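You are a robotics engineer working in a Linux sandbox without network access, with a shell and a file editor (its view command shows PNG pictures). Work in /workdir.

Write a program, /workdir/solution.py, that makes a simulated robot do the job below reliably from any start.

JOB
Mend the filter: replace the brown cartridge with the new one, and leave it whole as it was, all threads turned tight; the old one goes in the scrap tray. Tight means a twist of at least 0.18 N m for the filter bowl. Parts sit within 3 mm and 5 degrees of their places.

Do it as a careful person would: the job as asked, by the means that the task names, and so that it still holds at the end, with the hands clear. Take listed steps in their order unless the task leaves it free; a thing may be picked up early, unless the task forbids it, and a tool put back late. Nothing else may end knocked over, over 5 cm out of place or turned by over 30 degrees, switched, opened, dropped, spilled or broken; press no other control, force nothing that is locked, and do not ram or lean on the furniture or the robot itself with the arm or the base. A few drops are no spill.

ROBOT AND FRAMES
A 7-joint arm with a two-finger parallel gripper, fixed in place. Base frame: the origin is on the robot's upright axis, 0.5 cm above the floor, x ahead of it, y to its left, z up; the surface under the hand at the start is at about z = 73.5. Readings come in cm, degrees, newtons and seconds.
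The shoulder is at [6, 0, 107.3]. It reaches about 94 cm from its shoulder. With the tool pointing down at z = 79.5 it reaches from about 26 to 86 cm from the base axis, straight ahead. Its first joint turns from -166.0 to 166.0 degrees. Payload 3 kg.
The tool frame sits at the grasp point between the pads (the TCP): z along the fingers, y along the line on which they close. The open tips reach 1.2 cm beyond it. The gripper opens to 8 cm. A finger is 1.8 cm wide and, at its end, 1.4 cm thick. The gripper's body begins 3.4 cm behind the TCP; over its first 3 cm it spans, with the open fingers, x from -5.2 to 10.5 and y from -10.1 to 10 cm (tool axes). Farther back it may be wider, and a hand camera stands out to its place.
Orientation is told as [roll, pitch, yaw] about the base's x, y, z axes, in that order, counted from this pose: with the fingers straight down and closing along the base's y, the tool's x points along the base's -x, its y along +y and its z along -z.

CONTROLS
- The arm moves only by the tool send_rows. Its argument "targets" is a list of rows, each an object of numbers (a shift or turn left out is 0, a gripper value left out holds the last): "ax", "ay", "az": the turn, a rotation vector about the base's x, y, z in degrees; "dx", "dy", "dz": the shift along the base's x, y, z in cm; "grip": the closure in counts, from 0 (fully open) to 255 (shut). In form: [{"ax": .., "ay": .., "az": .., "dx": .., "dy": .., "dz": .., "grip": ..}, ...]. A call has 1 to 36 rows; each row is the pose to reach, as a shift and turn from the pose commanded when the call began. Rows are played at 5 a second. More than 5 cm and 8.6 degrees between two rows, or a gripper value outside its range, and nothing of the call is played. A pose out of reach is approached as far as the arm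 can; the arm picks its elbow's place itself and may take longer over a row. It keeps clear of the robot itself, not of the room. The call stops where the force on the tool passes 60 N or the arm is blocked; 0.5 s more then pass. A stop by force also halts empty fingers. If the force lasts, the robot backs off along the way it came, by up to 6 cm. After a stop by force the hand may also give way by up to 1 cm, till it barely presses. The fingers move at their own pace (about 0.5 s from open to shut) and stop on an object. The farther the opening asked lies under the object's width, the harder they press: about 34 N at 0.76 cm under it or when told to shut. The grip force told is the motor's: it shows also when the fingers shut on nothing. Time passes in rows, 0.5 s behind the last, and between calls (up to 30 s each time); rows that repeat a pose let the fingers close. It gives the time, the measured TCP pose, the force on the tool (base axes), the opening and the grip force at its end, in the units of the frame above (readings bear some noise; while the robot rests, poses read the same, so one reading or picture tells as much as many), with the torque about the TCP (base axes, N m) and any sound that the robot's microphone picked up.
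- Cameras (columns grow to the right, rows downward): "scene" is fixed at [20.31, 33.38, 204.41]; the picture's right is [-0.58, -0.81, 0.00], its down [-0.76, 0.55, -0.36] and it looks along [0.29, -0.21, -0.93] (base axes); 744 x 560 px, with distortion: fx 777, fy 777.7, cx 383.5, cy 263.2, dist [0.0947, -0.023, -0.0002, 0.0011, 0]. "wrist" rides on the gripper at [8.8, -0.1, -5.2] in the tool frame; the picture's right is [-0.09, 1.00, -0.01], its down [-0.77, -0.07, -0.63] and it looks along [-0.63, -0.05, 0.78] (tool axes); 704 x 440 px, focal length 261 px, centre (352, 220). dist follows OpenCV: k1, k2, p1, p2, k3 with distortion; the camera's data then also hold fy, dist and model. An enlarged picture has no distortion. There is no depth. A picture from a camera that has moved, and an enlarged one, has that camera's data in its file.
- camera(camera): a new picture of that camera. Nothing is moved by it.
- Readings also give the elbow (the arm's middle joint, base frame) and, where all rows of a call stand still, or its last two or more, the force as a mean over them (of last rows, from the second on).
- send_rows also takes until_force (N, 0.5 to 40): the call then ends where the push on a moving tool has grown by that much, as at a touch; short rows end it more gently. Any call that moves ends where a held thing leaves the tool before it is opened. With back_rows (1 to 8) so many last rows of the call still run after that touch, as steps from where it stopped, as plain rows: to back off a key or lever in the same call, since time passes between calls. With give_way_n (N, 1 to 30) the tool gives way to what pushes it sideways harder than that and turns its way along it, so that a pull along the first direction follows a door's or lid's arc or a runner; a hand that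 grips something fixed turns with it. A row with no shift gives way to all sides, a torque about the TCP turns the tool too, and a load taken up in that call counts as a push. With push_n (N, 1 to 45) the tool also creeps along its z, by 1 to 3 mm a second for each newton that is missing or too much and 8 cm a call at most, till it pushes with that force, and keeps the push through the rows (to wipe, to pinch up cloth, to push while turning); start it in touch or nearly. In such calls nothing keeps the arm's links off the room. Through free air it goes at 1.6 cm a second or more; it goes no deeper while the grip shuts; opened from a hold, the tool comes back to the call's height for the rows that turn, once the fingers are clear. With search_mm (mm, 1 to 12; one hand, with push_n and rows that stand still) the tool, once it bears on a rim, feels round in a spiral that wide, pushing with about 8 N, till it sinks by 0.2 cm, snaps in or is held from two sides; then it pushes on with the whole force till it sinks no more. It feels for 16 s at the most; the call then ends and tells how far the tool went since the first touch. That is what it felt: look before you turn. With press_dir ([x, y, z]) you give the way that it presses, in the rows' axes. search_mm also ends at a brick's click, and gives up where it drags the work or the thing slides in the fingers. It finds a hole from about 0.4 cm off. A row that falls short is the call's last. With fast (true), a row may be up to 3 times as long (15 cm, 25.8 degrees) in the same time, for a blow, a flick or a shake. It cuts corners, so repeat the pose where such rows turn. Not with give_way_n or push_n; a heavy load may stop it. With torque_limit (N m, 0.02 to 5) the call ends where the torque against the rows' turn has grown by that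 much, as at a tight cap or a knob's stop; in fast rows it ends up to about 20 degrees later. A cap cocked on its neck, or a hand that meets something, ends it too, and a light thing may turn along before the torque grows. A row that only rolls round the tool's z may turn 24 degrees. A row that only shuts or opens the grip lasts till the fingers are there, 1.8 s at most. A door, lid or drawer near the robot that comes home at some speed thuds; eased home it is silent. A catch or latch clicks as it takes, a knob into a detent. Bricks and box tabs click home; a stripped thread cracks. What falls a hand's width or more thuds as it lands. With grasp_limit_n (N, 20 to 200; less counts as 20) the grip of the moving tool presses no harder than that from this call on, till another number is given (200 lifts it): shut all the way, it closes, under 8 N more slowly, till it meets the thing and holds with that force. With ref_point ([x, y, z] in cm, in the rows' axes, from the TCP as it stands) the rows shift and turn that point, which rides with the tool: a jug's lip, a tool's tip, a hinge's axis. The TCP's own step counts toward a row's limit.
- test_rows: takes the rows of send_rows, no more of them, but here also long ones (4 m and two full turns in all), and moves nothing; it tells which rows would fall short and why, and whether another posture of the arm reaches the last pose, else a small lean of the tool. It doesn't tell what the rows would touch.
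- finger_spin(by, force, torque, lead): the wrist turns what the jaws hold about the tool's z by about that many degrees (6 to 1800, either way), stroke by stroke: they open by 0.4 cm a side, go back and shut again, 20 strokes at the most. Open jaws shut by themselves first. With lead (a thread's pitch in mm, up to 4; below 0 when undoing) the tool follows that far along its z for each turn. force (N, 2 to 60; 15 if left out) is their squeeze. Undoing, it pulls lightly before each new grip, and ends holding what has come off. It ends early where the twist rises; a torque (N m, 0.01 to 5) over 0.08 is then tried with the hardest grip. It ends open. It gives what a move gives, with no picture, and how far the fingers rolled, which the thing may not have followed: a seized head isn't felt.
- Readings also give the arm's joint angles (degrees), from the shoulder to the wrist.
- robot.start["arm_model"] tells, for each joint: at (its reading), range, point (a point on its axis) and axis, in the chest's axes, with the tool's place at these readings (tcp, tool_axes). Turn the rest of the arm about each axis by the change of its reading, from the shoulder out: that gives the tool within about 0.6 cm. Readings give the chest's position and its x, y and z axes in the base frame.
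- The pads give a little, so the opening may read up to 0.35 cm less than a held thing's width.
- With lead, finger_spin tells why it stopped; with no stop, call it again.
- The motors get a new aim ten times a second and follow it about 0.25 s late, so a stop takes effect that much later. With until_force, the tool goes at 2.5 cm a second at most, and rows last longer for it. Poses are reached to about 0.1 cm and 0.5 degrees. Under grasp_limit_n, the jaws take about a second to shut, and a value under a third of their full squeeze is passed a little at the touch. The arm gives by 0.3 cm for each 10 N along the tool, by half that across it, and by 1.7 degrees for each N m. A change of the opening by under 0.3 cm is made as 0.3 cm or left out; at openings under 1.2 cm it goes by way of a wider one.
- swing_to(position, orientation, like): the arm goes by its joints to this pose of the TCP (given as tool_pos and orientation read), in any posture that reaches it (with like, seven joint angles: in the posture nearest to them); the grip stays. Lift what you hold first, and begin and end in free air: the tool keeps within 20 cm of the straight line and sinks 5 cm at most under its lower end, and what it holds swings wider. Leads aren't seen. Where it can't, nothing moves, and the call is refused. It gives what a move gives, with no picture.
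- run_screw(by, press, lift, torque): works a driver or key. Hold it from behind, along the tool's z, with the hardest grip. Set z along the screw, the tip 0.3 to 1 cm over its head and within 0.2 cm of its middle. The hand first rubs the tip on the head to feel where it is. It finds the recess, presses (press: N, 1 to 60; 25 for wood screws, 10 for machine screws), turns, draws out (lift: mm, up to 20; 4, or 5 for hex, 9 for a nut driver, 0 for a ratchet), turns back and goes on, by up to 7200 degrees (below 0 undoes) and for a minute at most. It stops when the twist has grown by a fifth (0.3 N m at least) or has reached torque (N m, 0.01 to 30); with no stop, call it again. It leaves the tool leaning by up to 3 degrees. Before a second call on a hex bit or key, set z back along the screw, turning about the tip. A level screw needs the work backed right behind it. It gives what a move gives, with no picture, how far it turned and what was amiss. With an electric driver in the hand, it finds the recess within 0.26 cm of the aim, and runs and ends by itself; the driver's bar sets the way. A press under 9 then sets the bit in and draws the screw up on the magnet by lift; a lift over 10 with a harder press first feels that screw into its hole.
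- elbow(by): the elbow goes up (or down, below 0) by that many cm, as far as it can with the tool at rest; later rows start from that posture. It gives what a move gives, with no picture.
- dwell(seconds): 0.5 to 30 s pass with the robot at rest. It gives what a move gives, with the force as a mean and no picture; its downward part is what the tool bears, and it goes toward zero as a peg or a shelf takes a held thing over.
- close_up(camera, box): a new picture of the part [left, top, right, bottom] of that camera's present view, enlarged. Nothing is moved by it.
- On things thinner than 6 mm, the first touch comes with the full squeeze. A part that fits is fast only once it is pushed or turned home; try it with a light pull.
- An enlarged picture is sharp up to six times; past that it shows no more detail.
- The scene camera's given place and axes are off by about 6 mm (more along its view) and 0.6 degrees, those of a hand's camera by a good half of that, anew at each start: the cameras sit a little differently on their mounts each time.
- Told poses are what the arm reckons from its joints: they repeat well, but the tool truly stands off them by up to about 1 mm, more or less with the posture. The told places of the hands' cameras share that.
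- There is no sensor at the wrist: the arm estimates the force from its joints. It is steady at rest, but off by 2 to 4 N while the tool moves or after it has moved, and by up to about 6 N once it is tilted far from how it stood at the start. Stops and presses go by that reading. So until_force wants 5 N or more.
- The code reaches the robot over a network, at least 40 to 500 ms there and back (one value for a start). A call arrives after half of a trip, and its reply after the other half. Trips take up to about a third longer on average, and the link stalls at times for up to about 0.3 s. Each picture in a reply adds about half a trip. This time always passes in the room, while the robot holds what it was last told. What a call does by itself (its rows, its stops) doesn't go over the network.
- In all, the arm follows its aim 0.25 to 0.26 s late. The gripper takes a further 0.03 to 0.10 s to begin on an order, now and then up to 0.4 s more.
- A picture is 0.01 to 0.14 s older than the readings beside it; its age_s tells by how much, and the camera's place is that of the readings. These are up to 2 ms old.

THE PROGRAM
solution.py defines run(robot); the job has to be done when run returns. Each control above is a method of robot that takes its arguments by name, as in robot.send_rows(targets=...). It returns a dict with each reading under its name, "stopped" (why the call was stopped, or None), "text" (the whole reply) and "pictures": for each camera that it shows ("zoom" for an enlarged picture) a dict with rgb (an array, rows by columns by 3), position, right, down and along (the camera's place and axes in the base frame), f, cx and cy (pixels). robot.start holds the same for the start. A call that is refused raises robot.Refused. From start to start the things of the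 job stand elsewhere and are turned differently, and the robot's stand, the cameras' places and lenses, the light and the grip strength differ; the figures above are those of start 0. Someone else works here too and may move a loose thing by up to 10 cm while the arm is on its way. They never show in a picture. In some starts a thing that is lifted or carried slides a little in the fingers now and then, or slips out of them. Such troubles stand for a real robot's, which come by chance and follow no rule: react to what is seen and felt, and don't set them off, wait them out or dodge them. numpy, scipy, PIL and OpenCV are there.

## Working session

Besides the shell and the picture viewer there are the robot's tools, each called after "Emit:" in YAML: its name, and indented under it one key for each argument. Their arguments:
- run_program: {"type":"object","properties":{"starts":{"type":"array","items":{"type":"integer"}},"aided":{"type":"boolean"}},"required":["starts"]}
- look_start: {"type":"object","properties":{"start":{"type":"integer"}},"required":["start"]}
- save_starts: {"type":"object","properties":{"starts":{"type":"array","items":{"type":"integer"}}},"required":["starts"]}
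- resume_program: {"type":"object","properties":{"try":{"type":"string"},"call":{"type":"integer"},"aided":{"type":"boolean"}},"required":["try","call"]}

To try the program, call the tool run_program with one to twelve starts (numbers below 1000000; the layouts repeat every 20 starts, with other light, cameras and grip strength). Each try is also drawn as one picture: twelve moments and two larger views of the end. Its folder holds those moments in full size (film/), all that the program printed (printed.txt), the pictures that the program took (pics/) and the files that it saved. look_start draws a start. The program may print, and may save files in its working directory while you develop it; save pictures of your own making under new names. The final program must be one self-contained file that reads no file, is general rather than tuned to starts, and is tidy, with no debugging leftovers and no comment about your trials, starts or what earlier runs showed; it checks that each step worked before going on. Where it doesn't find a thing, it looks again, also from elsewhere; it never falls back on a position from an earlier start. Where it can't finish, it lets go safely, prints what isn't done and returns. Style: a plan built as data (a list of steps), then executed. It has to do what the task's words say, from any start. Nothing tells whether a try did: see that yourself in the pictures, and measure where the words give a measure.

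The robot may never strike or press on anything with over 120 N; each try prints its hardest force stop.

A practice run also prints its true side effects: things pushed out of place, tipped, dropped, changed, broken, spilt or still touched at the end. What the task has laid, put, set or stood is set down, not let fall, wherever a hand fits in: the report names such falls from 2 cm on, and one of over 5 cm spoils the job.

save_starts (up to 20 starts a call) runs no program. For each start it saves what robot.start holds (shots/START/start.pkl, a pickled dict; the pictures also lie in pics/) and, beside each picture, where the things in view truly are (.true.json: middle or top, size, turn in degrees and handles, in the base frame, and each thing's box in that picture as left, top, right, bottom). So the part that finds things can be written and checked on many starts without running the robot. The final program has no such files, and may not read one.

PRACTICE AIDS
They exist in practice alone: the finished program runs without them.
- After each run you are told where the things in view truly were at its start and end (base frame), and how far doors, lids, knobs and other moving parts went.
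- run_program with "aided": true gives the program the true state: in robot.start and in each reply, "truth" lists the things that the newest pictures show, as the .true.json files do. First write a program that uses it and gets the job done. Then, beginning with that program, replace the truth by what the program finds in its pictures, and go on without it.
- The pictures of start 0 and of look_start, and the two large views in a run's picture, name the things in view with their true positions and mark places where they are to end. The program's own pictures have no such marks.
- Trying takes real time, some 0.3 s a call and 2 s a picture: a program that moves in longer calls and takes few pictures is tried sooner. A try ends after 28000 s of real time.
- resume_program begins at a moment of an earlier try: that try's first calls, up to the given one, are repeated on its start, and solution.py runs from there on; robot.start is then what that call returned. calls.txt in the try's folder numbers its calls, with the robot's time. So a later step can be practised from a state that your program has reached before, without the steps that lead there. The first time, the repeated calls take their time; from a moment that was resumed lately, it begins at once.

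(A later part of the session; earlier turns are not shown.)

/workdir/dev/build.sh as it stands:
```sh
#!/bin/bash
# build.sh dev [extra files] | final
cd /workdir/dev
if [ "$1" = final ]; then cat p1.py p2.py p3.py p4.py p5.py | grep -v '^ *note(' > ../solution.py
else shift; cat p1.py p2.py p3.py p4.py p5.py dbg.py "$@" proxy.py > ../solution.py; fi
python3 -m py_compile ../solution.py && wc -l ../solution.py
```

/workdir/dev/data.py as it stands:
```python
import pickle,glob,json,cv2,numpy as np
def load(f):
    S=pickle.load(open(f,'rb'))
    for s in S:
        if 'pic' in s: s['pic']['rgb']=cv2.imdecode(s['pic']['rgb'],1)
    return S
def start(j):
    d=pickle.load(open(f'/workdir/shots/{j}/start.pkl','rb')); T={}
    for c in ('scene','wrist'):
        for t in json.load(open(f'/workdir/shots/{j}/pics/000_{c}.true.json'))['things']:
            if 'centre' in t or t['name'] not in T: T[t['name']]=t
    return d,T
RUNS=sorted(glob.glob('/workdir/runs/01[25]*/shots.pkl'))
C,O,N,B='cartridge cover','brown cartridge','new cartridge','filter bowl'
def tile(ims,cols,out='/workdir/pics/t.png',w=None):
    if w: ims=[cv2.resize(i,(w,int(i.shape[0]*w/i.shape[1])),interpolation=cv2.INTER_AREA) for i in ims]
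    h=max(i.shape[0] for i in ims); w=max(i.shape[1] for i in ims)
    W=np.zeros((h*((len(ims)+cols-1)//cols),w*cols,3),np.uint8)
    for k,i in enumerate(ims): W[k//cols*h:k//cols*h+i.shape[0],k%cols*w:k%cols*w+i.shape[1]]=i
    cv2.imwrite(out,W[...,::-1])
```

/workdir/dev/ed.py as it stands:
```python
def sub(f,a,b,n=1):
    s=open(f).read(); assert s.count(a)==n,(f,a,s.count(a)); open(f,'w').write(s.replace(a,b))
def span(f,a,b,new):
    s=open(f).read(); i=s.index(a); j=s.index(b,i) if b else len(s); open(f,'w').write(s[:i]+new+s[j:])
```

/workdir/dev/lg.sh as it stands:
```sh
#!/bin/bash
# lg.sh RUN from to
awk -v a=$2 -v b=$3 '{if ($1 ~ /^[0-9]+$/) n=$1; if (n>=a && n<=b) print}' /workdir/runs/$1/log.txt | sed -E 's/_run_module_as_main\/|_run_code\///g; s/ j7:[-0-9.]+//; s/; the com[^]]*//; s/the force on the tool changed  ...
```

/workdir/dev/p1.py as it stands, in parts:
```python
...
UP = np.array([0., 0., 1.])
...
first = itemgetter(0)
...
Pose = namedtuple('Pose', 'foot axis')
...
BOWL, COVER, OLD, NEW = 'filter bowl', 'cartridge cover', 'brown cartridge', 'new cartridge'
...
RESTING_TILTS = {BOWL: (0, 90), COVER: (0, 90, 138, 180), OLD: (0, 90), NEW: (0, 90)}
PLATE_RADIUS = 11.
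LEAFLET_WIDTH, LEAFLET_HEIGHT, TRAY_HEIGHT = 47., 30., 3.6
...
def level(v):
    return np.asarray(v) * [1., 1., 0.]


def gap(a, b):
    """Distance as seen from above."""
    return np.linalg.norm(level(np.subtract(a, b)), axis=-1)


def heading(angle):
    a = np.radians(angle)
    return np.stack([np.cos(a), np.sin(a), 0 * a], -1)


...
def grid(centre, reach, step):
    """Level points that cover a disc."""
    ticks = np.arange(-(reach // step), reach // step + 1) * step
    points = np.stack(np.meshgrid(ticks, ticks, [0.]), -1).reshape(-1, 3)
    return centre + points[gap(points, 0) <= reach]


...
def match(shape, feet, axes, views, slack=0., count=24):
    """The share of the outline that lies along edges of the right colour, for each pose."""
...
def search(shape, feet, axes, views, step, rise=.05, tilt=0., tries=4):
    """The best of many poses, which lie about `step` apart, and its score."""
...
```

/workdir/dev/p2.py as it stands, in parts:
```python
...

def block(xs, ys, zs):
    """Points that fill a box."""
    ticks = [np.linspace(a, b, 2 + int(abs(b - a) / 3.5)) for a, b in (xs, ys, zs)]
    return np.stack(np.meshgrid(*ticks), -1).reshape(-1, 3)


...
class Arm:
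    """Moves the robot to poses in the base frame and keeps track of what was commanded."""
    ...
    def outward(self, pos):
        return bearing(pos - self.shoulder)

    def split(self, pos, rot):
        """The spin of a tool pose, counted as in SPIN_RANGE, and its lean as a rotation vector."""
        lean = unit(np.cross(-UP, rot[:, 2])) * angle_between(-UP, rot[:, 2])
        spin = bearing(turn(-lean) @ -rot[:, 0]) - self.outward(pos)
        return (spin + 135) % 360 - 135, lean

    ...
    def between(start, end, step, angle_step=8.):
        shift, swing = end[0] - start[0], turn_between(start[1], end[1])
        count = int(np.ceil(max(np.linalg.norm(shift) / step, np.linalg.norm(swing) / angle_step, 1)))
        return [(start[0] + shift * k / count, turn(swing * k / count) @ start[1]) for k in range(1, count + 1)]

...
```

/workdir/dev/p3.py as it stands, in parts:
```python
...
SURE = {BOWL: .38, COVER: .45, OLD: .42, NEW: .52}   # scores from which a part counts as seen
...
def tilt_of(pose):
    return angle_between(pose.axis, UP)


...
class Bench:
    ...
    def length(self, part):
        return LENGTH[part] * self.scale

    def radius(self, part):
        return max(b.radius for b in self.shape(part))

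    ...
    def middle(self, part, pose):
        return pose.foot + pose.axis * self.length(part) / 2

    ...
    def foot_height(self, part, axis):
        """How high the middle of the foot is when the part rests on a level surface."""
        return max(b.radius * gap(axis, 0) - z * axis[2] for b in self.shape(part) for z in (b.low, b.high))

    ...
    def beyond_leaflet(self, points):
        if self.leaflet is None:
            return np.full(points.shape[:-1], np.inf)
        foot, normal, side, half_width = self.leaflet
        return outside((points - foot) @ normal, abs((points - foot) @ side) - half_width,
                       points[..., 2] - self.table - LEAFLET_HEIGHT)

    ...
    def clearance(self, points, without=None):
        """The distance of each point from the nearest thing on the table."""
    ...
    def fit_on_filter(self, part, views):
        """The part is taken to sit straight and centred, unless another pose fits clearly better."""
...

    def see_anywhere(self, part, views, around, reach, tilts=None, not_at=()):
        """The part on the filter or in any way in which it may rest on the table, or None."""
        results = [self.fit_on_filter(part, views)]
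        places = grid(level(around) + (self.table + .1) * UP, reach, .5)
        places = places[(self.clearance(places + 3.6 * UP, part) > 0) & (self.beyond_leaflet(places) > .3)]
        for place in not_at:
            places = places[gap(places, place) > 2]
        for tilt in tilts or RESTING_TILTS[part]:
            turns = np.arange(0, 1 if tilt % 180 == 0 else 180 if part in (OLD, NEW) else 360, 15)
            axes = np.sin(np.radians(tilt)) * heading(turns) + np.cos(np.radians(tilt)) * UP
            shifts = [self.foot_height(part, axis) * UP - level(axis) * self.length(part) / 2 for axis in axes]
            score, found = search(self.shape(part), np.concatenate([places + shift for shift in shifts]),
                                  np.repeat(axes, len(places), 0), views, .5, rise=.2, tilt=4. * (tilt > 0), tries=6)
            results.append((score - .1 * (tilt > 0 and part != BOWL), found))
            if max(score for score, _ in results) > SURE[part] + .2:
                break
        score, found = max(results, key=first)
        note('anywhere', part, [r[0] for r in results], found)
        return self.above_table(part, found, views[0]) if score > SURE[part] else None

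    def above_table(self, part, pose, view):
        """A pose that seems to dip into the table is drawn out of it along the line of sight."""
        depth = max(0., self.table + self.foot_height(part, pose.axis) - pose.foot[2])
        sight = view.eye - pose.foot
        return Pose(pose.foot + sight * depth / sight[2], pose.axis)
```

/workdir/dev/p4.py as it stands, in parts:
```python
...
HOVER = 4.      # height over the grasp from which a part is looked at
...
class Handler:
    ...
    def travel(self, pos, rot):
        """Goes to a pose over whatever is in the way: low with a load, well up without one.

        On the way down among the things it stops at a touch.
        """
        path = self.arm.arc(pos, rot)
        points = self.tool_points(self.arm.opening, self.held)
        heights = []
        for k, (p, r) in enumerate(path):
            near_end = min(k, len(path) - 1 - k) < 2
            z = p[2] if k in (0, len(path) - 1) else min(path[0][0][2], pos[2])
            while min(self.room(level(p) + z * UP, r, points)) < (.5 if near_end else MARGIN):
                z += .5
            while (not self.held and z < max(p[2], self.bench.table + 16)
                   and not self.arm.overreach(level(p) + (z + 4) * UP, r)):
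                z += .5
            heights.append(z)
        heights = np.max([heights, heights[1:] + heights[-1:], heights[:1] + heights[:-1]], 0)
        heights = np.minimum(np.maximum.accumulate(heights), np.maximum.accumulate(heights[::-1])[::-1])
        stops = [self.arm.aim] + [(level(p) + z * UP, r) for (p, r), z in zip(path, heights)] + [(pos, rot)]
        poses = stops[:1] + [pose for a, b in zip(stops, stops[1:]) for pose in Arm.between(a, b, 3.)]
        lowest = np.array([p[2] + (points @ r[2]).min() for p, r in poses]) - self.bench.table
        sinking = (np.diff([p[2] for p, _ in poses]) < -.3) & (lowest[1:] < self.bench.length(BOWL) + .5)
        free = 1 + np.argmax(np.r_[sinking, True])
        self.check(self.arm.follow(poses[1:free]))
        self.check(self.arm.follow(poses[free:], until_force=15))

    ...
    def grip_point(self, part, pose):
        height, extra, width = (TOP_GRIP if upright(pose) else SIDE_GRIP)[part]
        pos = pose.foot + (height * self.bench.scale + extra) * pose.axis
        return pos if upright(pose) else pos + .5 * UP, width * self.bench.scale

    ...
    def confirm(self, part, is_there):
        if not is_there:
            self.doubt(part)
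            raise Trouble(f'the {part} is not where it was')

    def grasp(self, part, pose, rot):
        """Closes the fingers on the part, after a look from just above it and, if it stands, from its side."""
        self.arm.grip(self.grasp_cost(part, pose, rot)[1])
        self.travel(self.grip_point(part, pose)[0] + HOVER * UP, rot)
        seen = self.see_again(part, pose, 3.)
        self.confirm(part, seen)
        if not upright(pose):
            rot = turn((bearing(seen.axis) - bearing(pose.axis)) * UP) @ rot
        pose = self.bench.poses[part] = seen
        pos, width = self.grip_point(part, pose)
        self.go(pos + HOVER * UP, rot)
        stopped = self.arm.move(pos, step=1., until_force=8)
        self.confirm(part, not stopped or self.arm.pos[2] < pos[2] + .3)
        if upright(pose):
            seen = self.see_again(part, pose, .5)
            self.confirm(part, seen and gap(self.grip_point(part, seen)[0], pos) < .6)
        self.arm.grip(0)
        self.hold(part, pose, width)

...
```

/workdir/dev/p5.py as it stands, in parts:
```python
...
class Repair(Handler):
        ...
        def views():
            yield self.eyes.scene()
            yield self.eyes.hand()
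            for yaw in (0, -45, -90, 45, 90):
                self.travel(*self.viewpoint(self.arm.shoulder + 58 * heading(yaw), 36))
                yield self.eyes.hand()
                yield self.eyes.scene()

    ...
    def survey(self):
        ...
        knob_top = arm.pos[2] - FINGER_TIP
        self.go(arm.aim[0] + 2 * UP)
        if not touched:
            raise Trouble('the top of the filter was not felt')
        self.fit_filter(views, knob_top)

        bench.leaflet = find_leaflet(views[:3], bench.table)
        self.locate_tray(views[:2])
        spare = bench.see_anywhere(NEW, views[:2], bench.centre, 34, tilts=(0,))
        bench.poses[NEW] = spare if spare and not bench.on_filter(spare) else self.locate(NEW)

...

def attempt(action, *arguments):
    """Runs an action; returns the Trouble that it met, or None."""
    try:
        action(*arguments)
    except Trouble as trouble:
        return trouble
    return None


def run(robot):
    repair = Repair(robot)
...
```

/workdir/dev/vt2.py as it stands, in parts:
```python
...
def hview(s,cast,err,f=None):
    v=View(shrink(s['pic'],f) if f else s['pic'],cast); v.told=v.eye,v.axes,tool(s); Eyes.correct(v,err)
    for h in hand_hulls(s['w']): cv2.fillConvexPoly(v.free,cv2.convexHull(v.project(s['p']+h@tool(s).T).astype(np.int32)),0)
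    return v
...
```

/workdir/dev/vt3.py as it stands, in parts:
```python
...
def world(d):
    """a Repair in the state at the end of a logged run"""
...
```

```bash
cd /workdir && cat > dev/slips.py <<'EOF'
import glob,re,ast,numpy as np
for d in sorted(glob.glob('/workdir/runs/0*')):
    try: L=[l for l in open(d+'/log.txt').read().split('\n')]
    except: continue
    st={}; first={}
    for i,l in enumerate(L):
        if l.startswith('#'): continue
        prev=dict(st)
        for m in re.finditer(r'([BCONTL])(\[[-\d.,]+\]) t(\d+) y(-?\d+)',l.split('|')[-1]):
            st[m[1]]=ast.literal_eval(m[2])+[int(m[3])]; first.setdefault(m[1],st[m[1]])
        if 'left the tool' in l:
            pos=np.array(ast.literal_eval(re.search(r't\d+\.\d (\[[^\]]+\])',l)[1]))
            s2=dict(st)
            for l2 in L[i+1:i+6]:
                for m in re.finditer(r'([BCONTL])(\[[-\d.,]+\]) t(\d+) y(-?\d+)',l2.split('|')[-1]): s2[m[1]]=ast.literal_eval(m[2])+[int(m[3])]
            ch=[k for k in 'BCON' if k in s2 and k in prev and np.linalg.norm(np.subtract(s2[k],prev[k])[:3])>.5]
            c=np.array(first.get('B',[0,0,0])[:3]); tb=first.get('T',[0,0,75.3])[2]-1.4
            print(d[-11:],l.split()[0],l.split()[1][-22:],'tcp h %.1f r %.1f'%(pos[2]-tb,np.linalg.norm((pos-c)[:2])),[(k,'d%.0f'%np.linalg.norm(np.array(s2[k][:2])-pos[:2]),'z%.1f'%(s2[k][2]-tb),'t%d'%s2[k][3]) for k in ch])
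EOF
python3 dev/slips.py
```

```text
015_start12 98 run/job/s4 tcp h 12.7 r 21.4 []
015_start12 124 job/s5/fit tcp h 19.7 r 2.2 [('C', 'd29', 'z1.1', 't138')]
015_start14 119 job/s5/fit tcp h 19.6 r 13.0 [('C', 'd5', 'z0.7', 't0')]
/016_start1 144 un_code/install/travel tcp h 12.7 r 8.5 [('N', 'd4', 'z3.3', 't0')]
/016_start1 215 tighten/take_knob/grip tcp h 15.6 r 0.1 []
/016_start1 251 tighten/take_knob/grip tcp h 15.1 r 0.1 []
017_start14 101 park/set_down/travel tcp h 4.1 r 20.2 [('C', 'd0', 'z0.7', 't0')]
/018_start1 166 nstall/fit_load/travel tcp h 11.3 r 10.2 [('N', 'd3', 'z3.3', 't0')]
018_start10 127 _code/scrap_old/travel tcp h 11.1 r 16.1 [('O', 'd8', 'z1.3', 't90')]
/019_start0 114 crap_old/lift_off/rise tcp h 11.7 r 0.1 []
/019_start1 126 _code/scrap_old/travel tcp h 12.4 r 7.6 [('O', 'd5', 'z3.3', 't180')]
019_start10 144 nstall/fit_load/travel tcp h 10.1 r 10.6 [('N', 'd7', 'z1.3', 't90')]
019_start10 160 ick_up/set_down/travel tcp h 5.9 r 18.8 [('N', 'd8', 'z1.3', 't90')]
021_start24 157 nstall/fit_load/travel tcp h 8.4 r 14.0 [('C', 'd2', 'z0.8', 't0')]
021_start26 185 nstall/fit_load/travel tcp h 22.7 r 7.7 [('B', 'd10', 'z2.3', 't90')]
025_start41 75 ove_bowl/lift_off/rise tcp h 20.1 r 0.2 [('B', 'd0', 'z10.4', 't0')]
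025_start41 146 _code/scrap_old/travel tcp h 12.3 r 7.8 [('O', 'd12', 'z1.5', 't90')]
025_start41 252 park/set_down/travel tcp h 7.6 r 15.3 [('O', 'd6', 'z1.5', 't90')]
025_start41 329 _code/scrap_old/travel tcp h 18.2 r 10.0 [('O', 'd18', 'z1.4', 't90')]
025_start48 89 park/set_down/travel tcp h 4.4 r 18.5 [('C', 'd4', 'z1.0', 't0')]
026_start41 125 _code/scrap_old/travel tcp h 11.8 r 13.4 [('O', 'd2', 'z1.5', 't90')]
026_start50 125 _code/scrap_old/travel tcp h 11.2 r 13.8 [('O', 'd2', 'z1.3', 't90')]
026_start53 180 nstall/fit_load/travel tcp h 18.1 r 9.2 [('B', 'd1', 'z5.6', 't0')]
028_start57 63 park/set_down/travel tcp h 15.0 r 10.8 [('B', 'd12', 'z2.7', 't90')]
028_start67 131 nstall/fit_load/travel tcp h 12.7 r 5.7 [('N', 'd4', 'z3.2', 't0')]
031_start72 191 nstall/fit_load/travel tcp h 18.1 r 10.0 [('B', 'd2', 'z5.6', 't0')]
039_start81 203 nstall/fit_load/travel tcp h 19.0 r 9.5 [('B', 'd3', 'z5.9', 't35')]
039_start85 100 park/set_down/travel tcp h 9.1 r 14.9 [('C', 'd1', 'z0.8', 't0')]
039_start85 208 nstall/fit_load/travel tcp h 20.4 r 9.0 [('B', 'd10', 'z2.4', 't90')]
039_start85 265 nstall/fit_load/travel tcp h 21.0 r 8.8 [('B', 'd10', 'z2.4', 't90')]
039_start88 189 nstall/fit_load/travel tcp h 17.2 r 10.2 [('B', 'd4', 'z5.7', 't0')]
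039_start89 196 nstall/fit_load/travel tcp h 20.4 r 8.9 [('B', 'd93', 'z-71.5', 't90')]
```

```bash
cd /workdir && cat dev/show.py; cat dev/mkres.py; cat dev/drop.py; python3 dev/show.py 039_start81 210 226 228 235
```

```text
# show.py run n1 n2 ... : pictures taken at those calls
import sys; sys.path.insert(0,'/workdir/dev')
from data import *
ims=[]
for a in sys.argv[1:]:
    if not a.isdigit(): S={s['n']:s for s in pickle.load(open(f'/workdir/runs/{a}/all.pkl','rb'))}; r=a; continue
    im=cv2.imdecode(S[int(a)]['pic']['rgb'],1); cv2.putText(im,r+' '+a,(5,25),0,.8,(255,255,0),2); ims.append(im)
tile(ims,min(3,len(ims)),w=620)
# mkres.py RUN FIRSTSTEP : writes x2.py, which takes up the plan in a resumed try with the run's calibration
from vt3 import *
import sys
d='/workdir/runs/'+sys.argv[1]
S,cast,err,b=runcal(d)
sv=[hview(x,cast,err) for x in S if x['cam']=='wrist' and x['tag'] and 'survey' in x['tag']][:3]
leaf=find_leaflet(sv,b.table); tray=next(t for t in (find_tray(v,b.table) for v in sv) if t is not None)
A=lambda v:'np.array(%r)'%np.asarray(v).tolist()
open('x2.py','w').write(f'''
KEEP_TRUTH=True
_init=Handler.__init__
def _new(self,robot):
    _init(self,robot); b=self.bench=Bench({A(b.centre)}); b.scale={b.scale}; b.tray={A(tray)}
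    b.leaflet=Leaflet({','.join(map(A,leaf))}); self.eyes.cast={A(cast)}.astype(np.float32); self.eyes.mount_error={A(err)}
    for t in robot.start['truth']:
        if t['name'] in TOP_GRIP and 'centre' in t:
            if t['tilt']<5: b.poses[t['name']]=Pose(np.array(t['centre'])-UP*t['size'][2]/2,UP)
            else: self.last_seen[t['name']]=np.array(t['centre'])
    self.arm.rise(4)
Handler.__init__=_new
PLAN=PLAN[{sys.argv[2]}]
''')

# forced drops: (part, step name in the stack, share of the way, tilt before letting go)
SCENES=[(OLD,'scrap_old',.5,35),(BOWL,'fit_load',.1,35),(COVER,'park',.6,50),(BOWL,'park',.9,35),(COVER,'fit_load',.8,30),(BOWL,'park',.9,35)]
PICK=None
def _harness():
    import traceback
    plain=Arm.follow; st={}
    init=Handler.__init__
    def new_init(self,robot):
        init(self,robot); st['h']=self; st['rng']=np.random.default_rng(int(abs(sum(robot.start['tool_pos'])*1000)))
        st['scene']=SCENES[st['rng'].integers(len(SCENES))]; print('SCENE',st['scene'])
    Handler.__init__=new_init
    def follow(self,poses,**o):
        h=st['h']; names=[f.name for f in traceback.extract_stack()]; part,where,share,tilt=st['scene']
        if 'done' not in st and h.held and h.held.part==part and where in names and names[-2]=='travel':
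            st['done']=1; k=max(1,int(len(poses)*share)); plain(self,poses[:k])
            p,r=self.aim
            if tilt:
                opts=[turn(tilt*heading(a))@r for a in st['rng'].uniform(0,360,30)]
                r2=max(opts,key=lambda q:min(2,*h.room(p,q,h.tool_points(self.opening,h.held)))-self.overreach(p,q))
                plain(self,self.between(self.aim,(p,r2),1))
            d=poses[min(k,len(poses)-1)][0]-p
            self.robot.send_rows(targets=[{'grip':0,'dx':float(d[0]),'dy':float(d[1])}]); self.aim=(p+level(d),self.aim[1])
            plain(self,self.between(self.aim,(self.aim[0]+4*UP,r),2)); self.grip(0)
            return 'the held thing left the tool'
        return plain(self,poses,**o)
    Arm.follow=follow
_harness()
```

View /workdir/pics/t.png

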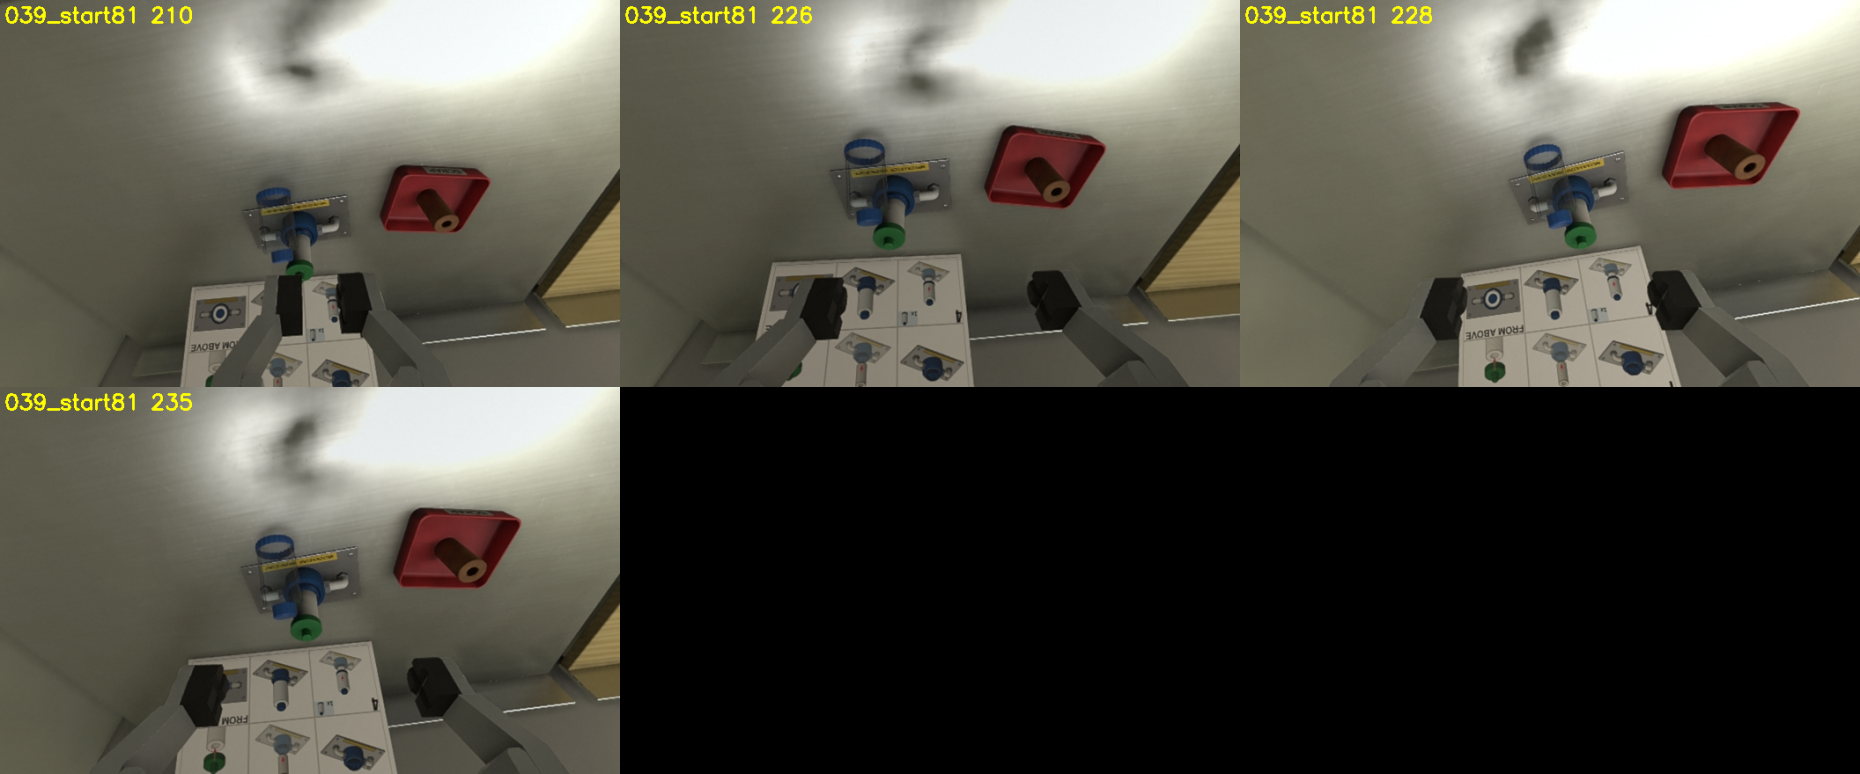

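```bash
cd /workdir/dev && cat vt3.py; cat dbg.py | head -50; cat t16.py
```

```text
from vt2 import *
import re,ast
def runcal(d):
    """pictures, cast, mount error and bench of a logged run"""
    S=load(d+'/all.pkl'); L=open(d+'/log.txt').read().split('\n')
    l=[x for x in L if x.startswith('# fit')][-1].split()
    c,s,err=np.array(ast.literal_eval(l[3])),float(l[4]),np.array(ast.literal_eval(l[5]))
    W=[x for x in S if x['cam']=='wrist' and x['tag'] and 'survey' in x['tag']]
    cast=View(W[0]['pic']).cast; b=Bench(c); b.scale=s
    return S,cast,err,b
exec(open('p4.py').read()); exec(open('p5.py').read())
class Fake:
    def __init__(s,j): s.start=start(j)[0]
def parse_pose(l):
    m=re.search(r'P\((\[.*?\]) t([\d.]+) b(-?\d+)\)',l); t=np.radians(float(m[2]))
    return Pose(np.array(ast.literal_eval(m[1])),np.sin(t)*heading(float(m[3]))+np.cos(t)*UP)
def world(d):
    """a Repair in the state at the end of a logged run"""
    S,cast,err,b=runcal(d); r=Repair(Fake(int(d.split('start')[-1])%40)); r.bench=b
    sv=[hview(x,cast,err) for x in S if x['cam']=='wrist' and x['tag'] and 'survey' in x['tag']][:3]
    b.leaflet=find_leaflet(sv,b.table); b.tray=next(t for t in (find_tray(v,b.table) for v in sv) if t is not None)
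    for k in (B,C,O,N):
        t=S[-1]['T'][k]
        if t['tilt']<5: b.poses[k]=Pose(np.array(t['centre'])-UP*t['size'][2]/2,UP)
    return r,S,cast,err

KEEP_TRUTH=False
def instrument():
    plain=note
    def fmt(a):
        if isinstance(a,Pose): return 'P(%s t%.1f b%d)'%(np.round(a.foot,2).tolist(),tilt_of(a),bearing(a.axis))
        if isinstance(a,(float,np.floating,list,np.ndarray)): return str(np.round(np.array(a,float),2).tolist()).replace(' ','')
        return str(a)
    def n(*a):
        ex=''
        if len(a)>3 and isinstance(a[1],str) and a[1] in TRUTH and isinstance(a[3],Pose):
            t=TRUTH[a[1]]; ex='err '+fmt(a[3].foot+a[3].axis*t['size'][2]/2-t['centre'])+' tt%s'%t['tilt']
        plain(*map(fmt,a),ex)
    globals()['note']=n
# look_at_load: scores of the free fit against the unturned one, for consecutive looks at one load
from vt3 import *
import sys,glob
for d in sys.argv[1:]:
    d='/workdir/runs/'+d
    S,cast,err,b=runcal(d); S={s['n']:s for s in S}; L=open(d+'/log.txt').read().split('\n')
    prev=None
    for i,l in enumerate(L):
        if l[:1].isdigit(): n=int(l.split()[0])
        if re.search(r'(grasp|take_knob)/grip .* w([\d.]+) g[2-5]\d',l):
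            p,o=map(ast.literal_eval,re.findall(r'\[[-\d.,]+\]',l)[:2]); R0=Rotation.from_euler('xyz',o,degrees=True).as_matrix()@FINGERS_DOWN; prev=(np.array(p),R0)
        m=re.match(r'# load (.*?) [\d.]+ P.* t([\d.]+) b.* tt(\d+)',l)
        if not m or prev is None: continue
        part=m[1]; s=S[n]; R=Rotation.from_euler('xyz',s['o'],degrees=True).as_matrix()@FINGERS_DOWN
        h,e,_=TOP_GRIP[part]; ax=UP@prev[1]; pose=Pose(-(h*b.scale+e)*ax,ax)
        seen=parse_pose(l); ang=angle_between(seen.axis@R,ax)
        if ang<4.5 or ang>40: continue
        v=hview(s,cast,err); a=settle(b.shape(part),Pose(s['p']+R@pose.foot,R@pose.axis),[v],(.3,.3,.3))
        sl=search(b.shape(part),s['p']+(pose.foot+grid(np.array([0,.3,0]),1.3,.2)[:,[0,2,1]])@R.T,R@pose.axis,[v],.2,rise=.5,tries=2)
        print(d[-11:],n,part[:9],'turn %.0f'%ang,'hand-tilt %.0f'%angle_between(R@ax,UP),'true',m[3],'free',l.split()[4],'aswas %.2f slid %.2f'%(a[0],sl[0]))
```

```bash
cd /workdir/dev && cat > /tmp/e.py <<'EOF'
from ed import *
span('p3.py','    def see_anywhere(','    def above_table(','''    def tilted_poses(self, part, places, tilt):
        """Feet and axes of the part as it rests on the table at this tilt, with its middle over the places."""
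        symmetry = 1 if tilt % 180 == 0 else 180 if tilt == 90 and part in (OLD, NEW) else 360
        axes = np.sin(np.radians(tilt)) * heading(np.arange(0, symmetry, 15)) + np.cos(np.radians(tilt)) * UP
        shifts = [self.foot_height(part, axis) * UP - level(axis) * self.length(part) / 2 for axis in axes]
        return np.concatenate([places + shift for shift in shifts]), np.repeat(axes, len(places), 0)

    def propped_poses(self, part):
        """Feet and axes of the part as it leans against the filter."""
        poses = [self.tilted_poses(part, grid(self.centre + .1 * UP, 9, .5), tilt) for tilt in PROPPED_TILTS[part]]
        feet, axes = map(np.concatenate, zip(*poses))
        room = np.min([self.clearance(feet + share * self.length(part) * axes, part) for share in (.3, .6, .9)], 0)
        touching = abs(room - self.radius(part)) < 1.2
        return feet[touching], axes[touching]

    def see_anywhere(self, part, views, around, reach, standing=False, not_at=()):
        """The part on the filter or in any way in which it may rest on the table, or None."""
        shape, results = self.shape(part), [self.fit_on_filter(part, views)]
        places = grid(level(around) + (self.table + .1) * UP, reach, .5)
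        places = places[(self.clearance(places + 3.6 * UP, part) > 0) & (self.beyond_leaflet(places) > .3)]
        for place in not_at:
            places = places[gap(places, place) > 2]
        for tilt in RESTING_TILTS[part]:
            score, found = search(shape, *self.tilted_poses(part, places, tilt), views, .5, rise=.2,
                                  tilt=4. * (tilt > 0), tries=6)
            results.append((score - .1 * (tilt > 0 and part != BOWL), found))
            if standing or max(results, key=first)[0] > SURE[part] + .2:
                break
        else:
            score, found = search(shape, *self.propped_poses(part), views, .5, rise=.3, tilt=6., tries=6)
            results.append((score - .05 - .1 * (part != BOWL), found))
        score, found = max(results, key=first)
        note('anywhere', part, [r[0] for r in results], found)
        return self.above_table(part, found, views[0]) if score > SURE[part] else None

''')
sub('p1.py','PLATE_RADIUS = 11.','PROPPED_TILTS = {BOWL: (20, 40, 60, 120, 140, 160), COVER: (25, 55), OLD: (20, 40, 60), NEW: (20, 40, 60)}\nPLATE_RADIUS = 11.',1)
sub('p5.py','34, tilts=(0,))','34, standing=True)',1)
EOF
cat ed.py; PYTHONPATH=. python3 /tmp/e.py; grep -n "def above_table" p3.py
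cat > t17.py <<'EOF'
# replay of see_anywhere calls of logged runs
from vt3 import *
import sys,time,glob
def note(*a):
    if a[0]=='anywhere': out.append(a)
for d in sum((sorted(glob.glob('/workdir/runs/'+a+'*')) for a in sys.argv[1:]),[]):
    L=open(d+'/log.txt').read().split('\n')
    if sum('lookouts/hand' in l for l in L)==0: continue
    r,S,cast,err=world(d); b=r.bench; S={s['n']:s for s in S}; pics=[]
    for l in L:
        if 'lookouts/hand' in l: pics.append(int(l.split()[0]))
        m=re.match(r'# anywhere (.*?) (\[.*?\])',l)
        if m and len(pics)>1:
            part=m[1]; T=S[pics[-1]]['T']; b.poses={k:Pose(np.array(T[k]['centre'])-UP*T[k]['size'][2]/2,UP) for k in (B,C,O,N) if k!=part and T[k]['tilt']<5}
            if T[part]['centre'][2]<50: continue
            vs=[hview(S[n],cast,err) for n in pics[-2:]]; p=(S[pics[-1]]['p']+S[pics[-2]]['p'])/2; around=p+16*heading(r.arm.outward(p))
            out=[]; t=time.time(); f=b.see_anywhere(part,vs,around,28); g=out[0][3]
            print(d[-11:],pics[-1],part[:9],m[2],np.round(out[0][2],2),'tilt %.0f/%d'%(tilt_of(g),T[part]['tilt']),'err %.1f'%np.linalg.norm(b.middle(part,g)-T[part]['centre']),'ok' if f else '-','%.0fs'%(time.time()-t))
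EOF
python3 t17.py 039_start81 039_start85
```

```text
def sub(f,a,b,n=1):
    s=open(f).read(); assert s.count(a)==n,(f,a,s.count(a)); open(f,'w').write(s.replace(a,b))
def span(f,a,b,new):
    s=open(f).read(); i=s.index(a); j=s.index(b,i) if b else len(s); open(f,'w').write(s[:i]+new+s[j:])
164:    def above_table(self, part, pose, view):Traceback (most recent call last):
  File "/workdir/dev/t17.py", line 17, in <module>
    out=[]; t=time.time(); f=b.see_anywhere(part,vs,around,28); g=out[0][3]
                                                                  ~~~^^^
IndexError: list index out of range
```

```bash
cd /workdir/dev && sed -i 's/^for d in sum/Bench.see_anywhere.__globals__["note"]=note\nfor d in sum/' t17.py && python3 t17.py 039 031
```

```text
039_start68 137 new cartr [0.07,0.91] [0.07 0.91] tilt 0/0 err 0.1 ok 1s
039_start80 145 new cartr [-0.01,0.9] [-0.01  0.9 ] tilt 0/0 err 0.1 ok 1s
039_start81 212 filter bo [0.02,0.21,0.38] [0.02 0.23 0.35 0.57] tilt 41/35 err 0.1 ok 4s
039_start81 224 filter bo [0.02,0.34,0.29] [0.02 0.34 0.29 0.41] tilt 39/35 err 0.6 ok 3s
039_start81 228 filter bo [0.02,0.26,0.45] [0.02 0.25 0.46 0.72] tilt 35/35 err 0.1 ok 4s
039_start85 109 cartridge [0.0,0.66] [0.   0.66] tilt 0/0 err 0.1 ok 0s
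039_start85 145 new cartr [0.01,0.79] [0.01 0.8 ] tilt 0/0 err 0.2 ok 1s
039_start85 217 filter bo [0.05,0.25,0.49] [0.05 0.26 0.49 0.2 ] tilt 90/90 err 0.3 ok 3s
039_start85 274 filter bo [0.03,0.24,0.7] [0.03 0.24 0.7 ] tilt 90/90 err 0.1 ok 2s
039_start86 173 cartridge [0.0,0.74] [0.   0.74] tilt 0/0 err 0.2 ok 0s
039_start88 198 filter bo [0.08,0.68] [0.08 0.68] tilt 0/0 err 0.2 ok 0s
039_start90 179 cartridge [0.0,0.74] [0.   0.74] tilt 0/0 err 0.2 ok 0s
031_start68 182 cartridge [0.0,0.2,0.08,0.12,0.13] [ 0.    0.2   0.06  0.12  0.13 -0.15] tilt 0/0 err 0.2 - 1s
031_start68 186 cartridge [0.0,0.81] [0.   0.81] tilt 0/0 err 0.2 ok 0s
031_start68 197 cartridge [0.0,0.14,0.08,0.18,0.07] [ 0.    0.14  0.08  0.17  0.07 -0.15] tilt 140/0 err 1.2 - 1s
031_start68 201 cartridge [0.0,0.83] [0.   0.83] tilt 0/0 err 0.1 ok 0s
031_start68 212 cartridge [0.0,0.01,0.01,0.03,-0.04] [ 0.    0.1   0.03  0.08  0.03 -0.15] tilt 0/0 err 0.2 - 1s
031_start68 216 cartridge [0.0,0.04,0.18,0.26,0.18] [0.   0.81] tilt 0/0 err 0.2 ok 0s
031_start68 220 cartridge [0.0,0.04,0.09,0.06,0.08] [ 0.    0.51  0.36  0.59  0.47 -0.15] tilt 143/0 err 0.6 ok 1s
031_start68 224 cartridge [0.0,0.1,0.21,0.26,0.47] [ 0.    0.54  0.36  0.33  0.47 -0.15] tilt 0/0 err 0.1 ok 1s
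031_start68 235 cartridge [0.0,0.01,-0.01,0.03,-0.05] [ 0.    0.2   0.09  0.13  0.13 -0.15] tilt 0/0 err 0.1 - 1s
031_start68 239 cartridge [0.0,0.07,0.13,0.22,0.07] [ 0.    0.62  0.31  0.52  0.43 -0.15] tilt 0/0 err 0.2 ok 1s
031_start68 243 cartridge [0.0,0.02,-0.04,-0.03,-0.08] [ 0.    0.62  0.37  0.59  0.58 -0.15] tilt 0/0 err 0.1 ok 1s
031_start68 247 cartridge [0.0,0.04,0.24,0.2,0.23] [ 0.    0.62  0.31  0.36  0.5  -0.15] tilt 0/0 err 0.1 ok 1s
031_start68 251 cartridge [0.0,0.0,-0.1,-0.1,-0.1] [ 0.    0.   -0.1  -0.1  -0.1  -0.15] tilt 0/0 err 20.6 - 0s
031_start68 255 cartridge [0.0,0.03,0.08,0.07,-0.03] [ 0.    0.54  0.18  0.62  0.43 -0.15] tilt 147/0 err 0.5 ok 1s
031_start68 259 cartridge [0.0,0.0,-0.1,-0.1,-0.1] [0.   0.77] tilt 0/0 err 0.3 ok 0s
031_start68 265 cartridge [0.0,0.2,0.1,0.16,0.13] [ 0.    0.2   0.08  0.19  0.13 -0.15] tilt 0/0 err 0.1 - 1s
031_start68 269 cartridge [0.0,0.61,0.31,0.54,0.42] [ 0.    0.61  0.31  0.53  0.41 -0.15] tilt 0/0 err 0.2 ok 1s
031_start68 280 cartridge [0.0,0.15,0.08,0.13,0.06] [ 0.    0.15  0.07  0.14  0.07 -0.15] tilt 0/0 err 0.2 - 1s
031_start68 284 cartridge [0.0,0.6,0.31,0.48,0.4] [ 0.    0.6   0.27  0.53  0.42 -0.15] tilt 0/0 err 0.2 ok 1s
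031_start68 295 cartridge [0.0,0.04,0.06,0.08,-0.05] [ 0.    0.16  0.04  0.14  0.08 -0.15] tilt 0/0 err 0.1 - 1s
031_start68 299 cartridge [0.0,0.06,0.16,0.21,0.05] [ 0.    0.6   0.26  0.52  0.41 -0.15] tilt 0/0 err 0.2 ok 1s
031_start68 303 cartridge [0.0,0.01,0.14,0.06,0.03] [ 0.    0.59  0.32  0.62  0.58 -0.15] tilt 136/0 err 0.6 ok 1s
031_start68 307 cartridge [0.0,0.04,0.31,0.25,0.54] [ 0.    0.62  0.39  0.35  0.53 -0.15] tilt 0/0 err 0.1 ok 1s
031_start72 130 new cartr [0.06,0.79] [0.06 0.79] tilt 0/0 err 0.1 ok 1s
031_start72 198 filter bo [0.03,0.7] [0.03 0.71] tilt 0/0 err 0.2 ok 0s
031_start75 20 new cartr [0.32,0.49,0.4] [0.32 0.49 0.38 0.25] tilt 0/0 err 0.1 - 8s
031_start75 24 new cartr [0.32,0.49,0.34] [0.32 0.49 0.34 0.25] tilt 0/0 err 0.1 - 7s
031_start75 28 new cartr [0.33,0.23,0.3] [0.33 0.23 0.3  0.25] tilt 0/0 err 9.9 - 9s
031_start75 32 new cartr [0.3,0.38,0.37] [0.22 0.38 0.36 0.42] tilt 35/0 err 3.0 - 8s
031_start75 36 new cartr [0.28,0.71,0.46] [0.28 0.71 0.46 0.37] tilt 0/0 err 0.2 ok 8s
031_start75 158 new cartr [0.04,0.64,0.57] [0.04 0.64 0.57 0.16] tilt 0/0 err 0.2 ok 7s
```

```bash
cd /workdir/dev && cat > /tmp/e.py <<'EOF'
from ed import *
sub('p3.py','''    def propped_poses(self, part):
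        """Feet and axes of the part as it leans against the filter."""
        poses = [self.tilted_poses(part, grid(self.centre + .1 * UP, 9, .5), tilt) for tilt in PROPPED_TILTS[part]]
        feet, axes = map(np.concatenate, zip(*poses))
''','''    def propped_poses(self, part, places):
        """Feet and axes of the part as it leans against the filter."""
        places = places[gap(places, self.centre) < 9]
        feet, axes = map(np.concatenate, zip(*(self.tilted_poses(part, places, t) for t in PROPPED_TILTS[part])))
''')
sub('p3.py','''        places = places[(self.clearance(places + 3.6 * UP, part) > 0) & (self.beyond_leaflet(places) > .3)]
        for place in not_at:
            places = places[gap(places, place) > 2]
''','''        for place in not_at:
            places = places[gap(places, place) > 2]
        free = places[(self.clearance(places + 3.6 * UP, part) > 0) & (self.beyond_leaflet(places) > .3)]
''')
sub('p3.py','*self.tilted_poses(part, places, tilt), views','*self.tilted_poses(part, free, tilt), views')
sub('p3.py','*self.propped_poses(part), views','*self.propped_poses(part, places), views')
sub('p4.py','''        self.travel(self.grip_point(part, pose)[0] + HOVER * UP, rot)
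        seen =''','''        self.confirm(part, not attempt(self.travel, self.grip_point(part, pose)[0] + HOVER * UP, rot))
        seen =''')
A='''def attempt(action, *arguments):
    """Runs an action; returns the Trouble that it met, or None."""
    try:
        action(*arguments)
    except Trouble as trouble:
        return trouble
    return None


'''
sub('p5.py',A,'')
sub('p2.py','def block(',A+'def block(')
sub('p4.py','''        poses = stops[:1] + [pose for a, b in zip(stops, stops[1:]) for pose in Arm.between(a, b, 3.)]
''','''        step = 1.25 if self.held else 3.
        poses = stops[:1] + [pose for a, b in zip(stops, stops[1:]) for pose in Arm.between(a, b, step)]
''')
sub('p4.py','low with a load, well up without one','low and slowly with a load, well up without one')
EOF
PYTHONPATH=. python3 /tmp/e.py && python3 mkres.py 039_start81 6: && ./build.sh dev x2.py
```

```text
1684 ../solution.py
```

Emit:
resume_program:
  try: "039_start81"
  call: 206
  aided: true

```text
start 81: the program ran to its end; ended at 569 s after 86 calls; force stops 0; side effects: none; picture: runs/040_start81/film.png
truly, at the start (base frame, cm): new cartridge middle [49.5, -44.3, 78.1], turned -69.0 degrees; cartridge cover middle [58.4, -24.1, 86.2], turned -104.0 degrees; filter bowl middle [58.4, -24.1, 84.2], turned -104.0 degrees; brown cartridge middle [58.4, -24.1, 82.1], turned -104.0 degrees; scrap tray top [61.7, 0.4, 74.8], turned -117.0 degrees
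truly, at the end (base frame, cm): new cartridge middle [58.3, -24.1, 82.1], turned -64.0 degrees; cartridge cover middle [58.4, -24.1, 86.2], turned -100.0 degrees; filter bowl middle [58.4, -24.1, 84.2], turned -115.0 degrees; brown cartridge middle [62.0, 0.5, 78.5], turned -69.0 degrees; scrap tray top [61.7, 0.4, 74.8], turned -117.0 degrees; scrap tray middle [61.7, 0.4, 76.2], turned -117.0 degrees
The filter is mended.
```

```bash
cd /workdir/dev && ./lg.sh 040_start81 0 36 | cut -c1-200; ./build.sh dev
```

```text
N[58.5,-24.1,82.1] t0 y-64 C[58.5,-24.1,86.2] t0 y-101 B[52.1,-25.2,80.7] t35 y130 O[62.0,0.5,78.5] t0 y-69 T[61.7,0.4,76.2] t0 y-117 L[82.0,-39.9,87.4] t0 y-108
1 _new/rise  n=2 t380.3 [48.85,-24.42,101.86] [-0.2,-0.1,-29.7] F[1.4,-0.4,-0.3] Tz-0.09 w1.51 g0.1 | 
2 locate/lookouts/travel  n=8 t382.8 [39.51,-14.39,104.35] [0.2,-0.2,-23.2] F[0.4,-1.0,1.2] Tz-0.02 w1.51 g0.0 | 
3 locate/lookouts/hand wrist | 
4 locate/lookouts/travel  n=5 t385.1 [36.77,-20.83,104.37] [-0.1,0.1,-34.0] F[0.1,0.2,1.0] Tz-0.05 w1.51 g0.1 | 
5 locate/lookouts/hand wrist | 
# anywhere B [0.03,0.22,0.36,0.73] P([48.86, -24.68, 76.03] t35.0 b-7) err [0.05,0.07,0.08] tt35
# pick B 13.23 P([48.86, -24.68, 76.03] t35.0 b-7) err [0.05,0.07,0.08] tt35
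6 pick_up/grasp/grip  grasp=30 n=1 t390.9 [36.78,-20.8,104.38] [-0.2,0.1,-34.0] F[0.2,0.2,1.2] Tz-0.02 w6.81 g0.2 | 
7 pick_up/grasp/travel  n=13 t394.3 [55.41,-25.55,90.85] [22.0,-3.6,25.6] F[-1.6,0.0,1.0] Tz-0.01 w6.81 g0.0 | 
8 pick_up/grasp/travel  until=15 n=1 t395.7 [55.42,-25.58,89.39] [21.9,-3.7,25.4] F[0.3,0.3,1.7] Tz0.18 w6.81 g0.1 | 
9 grasp/see_again/hand wrist | 
# near B 0.65 P([48.77, -24.69, 76.13] t34.7 b-9) err [-0.08,-0.05,0.21] tt35
10 install/pick_up/grasp  n=1 t397.3 [55.19,-25.85,89.51] [21.9,-3.7,25.4] F[1.5,1.0,0.5] Tz0.15 w6.81 g0.0 | 
11 install/pick_up/grasp  until=8 n=4 t399.7 [55.24,-25.81,85.5] [21.9,-3.6,25.4] F[1.0,-0.3,3.1] Tz0.16 w6.81 g0.1 | 
12 grasp/see_again/hand wrist | 
# near B 0.63 P([48.76, -24.66, 76.1] t34.8 b-10) err [-0.09,-0.05,0.16] tt35
13 pick_up/grasp/grip  grasp=30 n=1 t402.7 [55.25,-25.81,85.52] [21.9,-3.7,25.4] F[0.8,-0.3,3.1] Tz0.16 w3.28 g25.8 | C[58.5,-24.1,86.2] t0 y-100 B[52.1,-25.2,80.7] t36 y130
14 fit_load/lift_off/rise  until=20 grasp=30 n=2 t404.1 [55.24,-25.87,87.0] [21.9,-3.7,25.4] F[0.7,0.1,-0.3] Tz-0.05 w3.28 g26.3 | N[58.5,-24.1,82.1] t2 y-65 C[58.7,-24.1,86.3] t2 y-100 B[52.1,-25.3,8
15 fit_load/look_at_load/hand wrist | 
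# load B 0.66 P([48.76, -24.79, 77.59] t34.3 b-9) err [-0.11,-0.01,0.28] tt35
16 install/fit_load/travel  n=24 t410.5 [58.49,-24.19,100.97] [-0.1,-31.1,-24.5] F[-0.1,0.5,1.1] Tz-0.03 w3.28 g25.9 | N[58.3,-24.1,82.1] t0 y-64 C[58.4,-24.1,86.2] t0 y-100 B[58.6,-24.2,95.1] t1 y79
17 fit_load/look_at_load/hand wrist | 
# load B 0.73 P([58.46, -24.08, 89.49] t0.1 b65) err [-0.13,0.13,0.19] tt1
18 install/fit_load  n=1 t412.3 [58.5,-24.18,100.98] [-0.1,-31.0,-24.5] F[0.0,0.7,1.1] Tz-0.02 w3.28 g25.9 | 
19 fit_load/lower_onto_seat/lower  until=7 n=36 t419.1 [58.4,-24.15,91.03] [-0.1,-31.0,-24.5] F[-4.5,-0.2,-0.3] Tz0.15 w3.28 g25.4 ['stopped in row 30: touch; the co'] | B[58.4,-24.1,85.2] t0 y80
20 install/fit_load/screw  grasp=50 torqu=0.45 n=8 t421.5 [58.4,-24.14,90.96] [-0.3,-30.9,-84.5] F[-2.4,-0.3,-1.9] Tz0.04 w3.25 g52.9 | B[58.4,-24.1,85.2] t0 y20
21 fit_load/let_go/rise  n=1 t422.6 [58.4,-24.13,90.96] [-0.3,-30.9,-84.5] F[-2.2,-0.6,-2.1] Tz0.04 w3.25 g52.3 | 
22 fit_load/let_go/grip  grasp=30 n=2 t424.1 [58.5,-24.11,91.02] [0.2,-30.9,-84.7] F[-0.8,-1.7,-0.5] Tz0.0 w4.03 g0.1 | 
23 fit_load/let_go/rise  n=1 t425.1 [58.5,-24.11,91.36] [0.2,-30.9,-84.7] F[-0.2,-1.7,-2.2] Tz-0.12 w4.03 g0.0 | 
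24 fit_load/let_go/grip  grasp=30 n=3 t426.8 [58.49,-24.19,91.35] [0.2,-30.9,-84.7] F[0.0,-2.0,-1.3] Tz-0.15 w6.73 g0.1 | 
25 install/fit_load/let_go  n=1 t427.8 [58.54,-24.12,92.7] [0.1,-30.9,-84.7] F[0.6,-0.9,-0.9] Tz-0.28 w6.73 g0.0 | 
26 install/fit_load  n=2 t429.0 [58.48,-24.19,95.21] [0.2,-30.9,-84.7] F[0.2,-0.2,-1.9] Tz-0.3 w6.73 g0.0 | 
27 fit_load/look_on_filter/hand wrist | 
# on filter B 0.57 P([58.41, -24.0, 79.43] t0.0 b0) err [0.01,0.1,0.03] tt0
28 tightening_stroke/take_knob/travel  n=28 t436.0 [58.48,-24.1,94.97] [-0.2,-0.1,78.1] F[0.6,1.8,0.7] Tz0.18 w6.73 g0.1 | 
29 take_knob/look_on_filter/hand wrist | 
# on filter B 0.57 P([58.41, -24.0, 79.3] t0.0 b0) err [0.01,0.1,-0.1] tt0
30 tighten/tightening_stroke/take_knob  until=10 n=5 t439.0 [58.5,-24.17,90.8] [-0.2,-0.1,78.0] F[-0.1,-1.0,1.2] Tz-0.03 w6.73 g0.1 | 
31 tightening_stroke/take_knob/grip  grasp=30 n=1 t441.4 [58.4,-24.16,90.82] [-0.1,-0.1,78.0] F[-3.2,-0.6,1.2] Tz-0.06 w3.36 g26.2 | 
32 tighten/tightening_stroke/screw  grasp=50 torqu=0.45 n=22 t449.0 [58.43,-24.08,90.64] [-0.2,0.1,-99.9] F[-3.9,1.5,1.3] Tz-0.02 w3.31 g52.5 | B[58.4,-24.1,85.0] t0 y-157
33 tighten/tightening_stroke/grip  grasp=30 n=1 t450.7 [58.42,-24.08,90.65] [-0.1,0.1,-99.9] F[0.6,-1.3,0.4] Tz-0.01 w5.83 g0.1 | 
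# twist -0.02 -0.01 
34 tighten/tightening_stroke/take_knob  n=1 t451.7 [58.52,-24.06,91.02] [-0.1,0.1,-99.9] F[0.5,-1.5,-0.8] Tz-0.23 w5.83 g0.0 | 
35 tighten/tightening_stroke/take_knob  n=8 t454.1 [58.52,-24.09,90.96] [0.2,0.1,78.5] F[0.6,-0.9,-0.5] Tz0.0 w5.83 g0.1 | 
36 take_knob/look_on_filter/hand wrist | 
# on filter B 0.42 P([58.44, -24.09, 79.22] t0.0 b0) err [0.04,0.01,0.02] tt0
1671 ../solution.py
```

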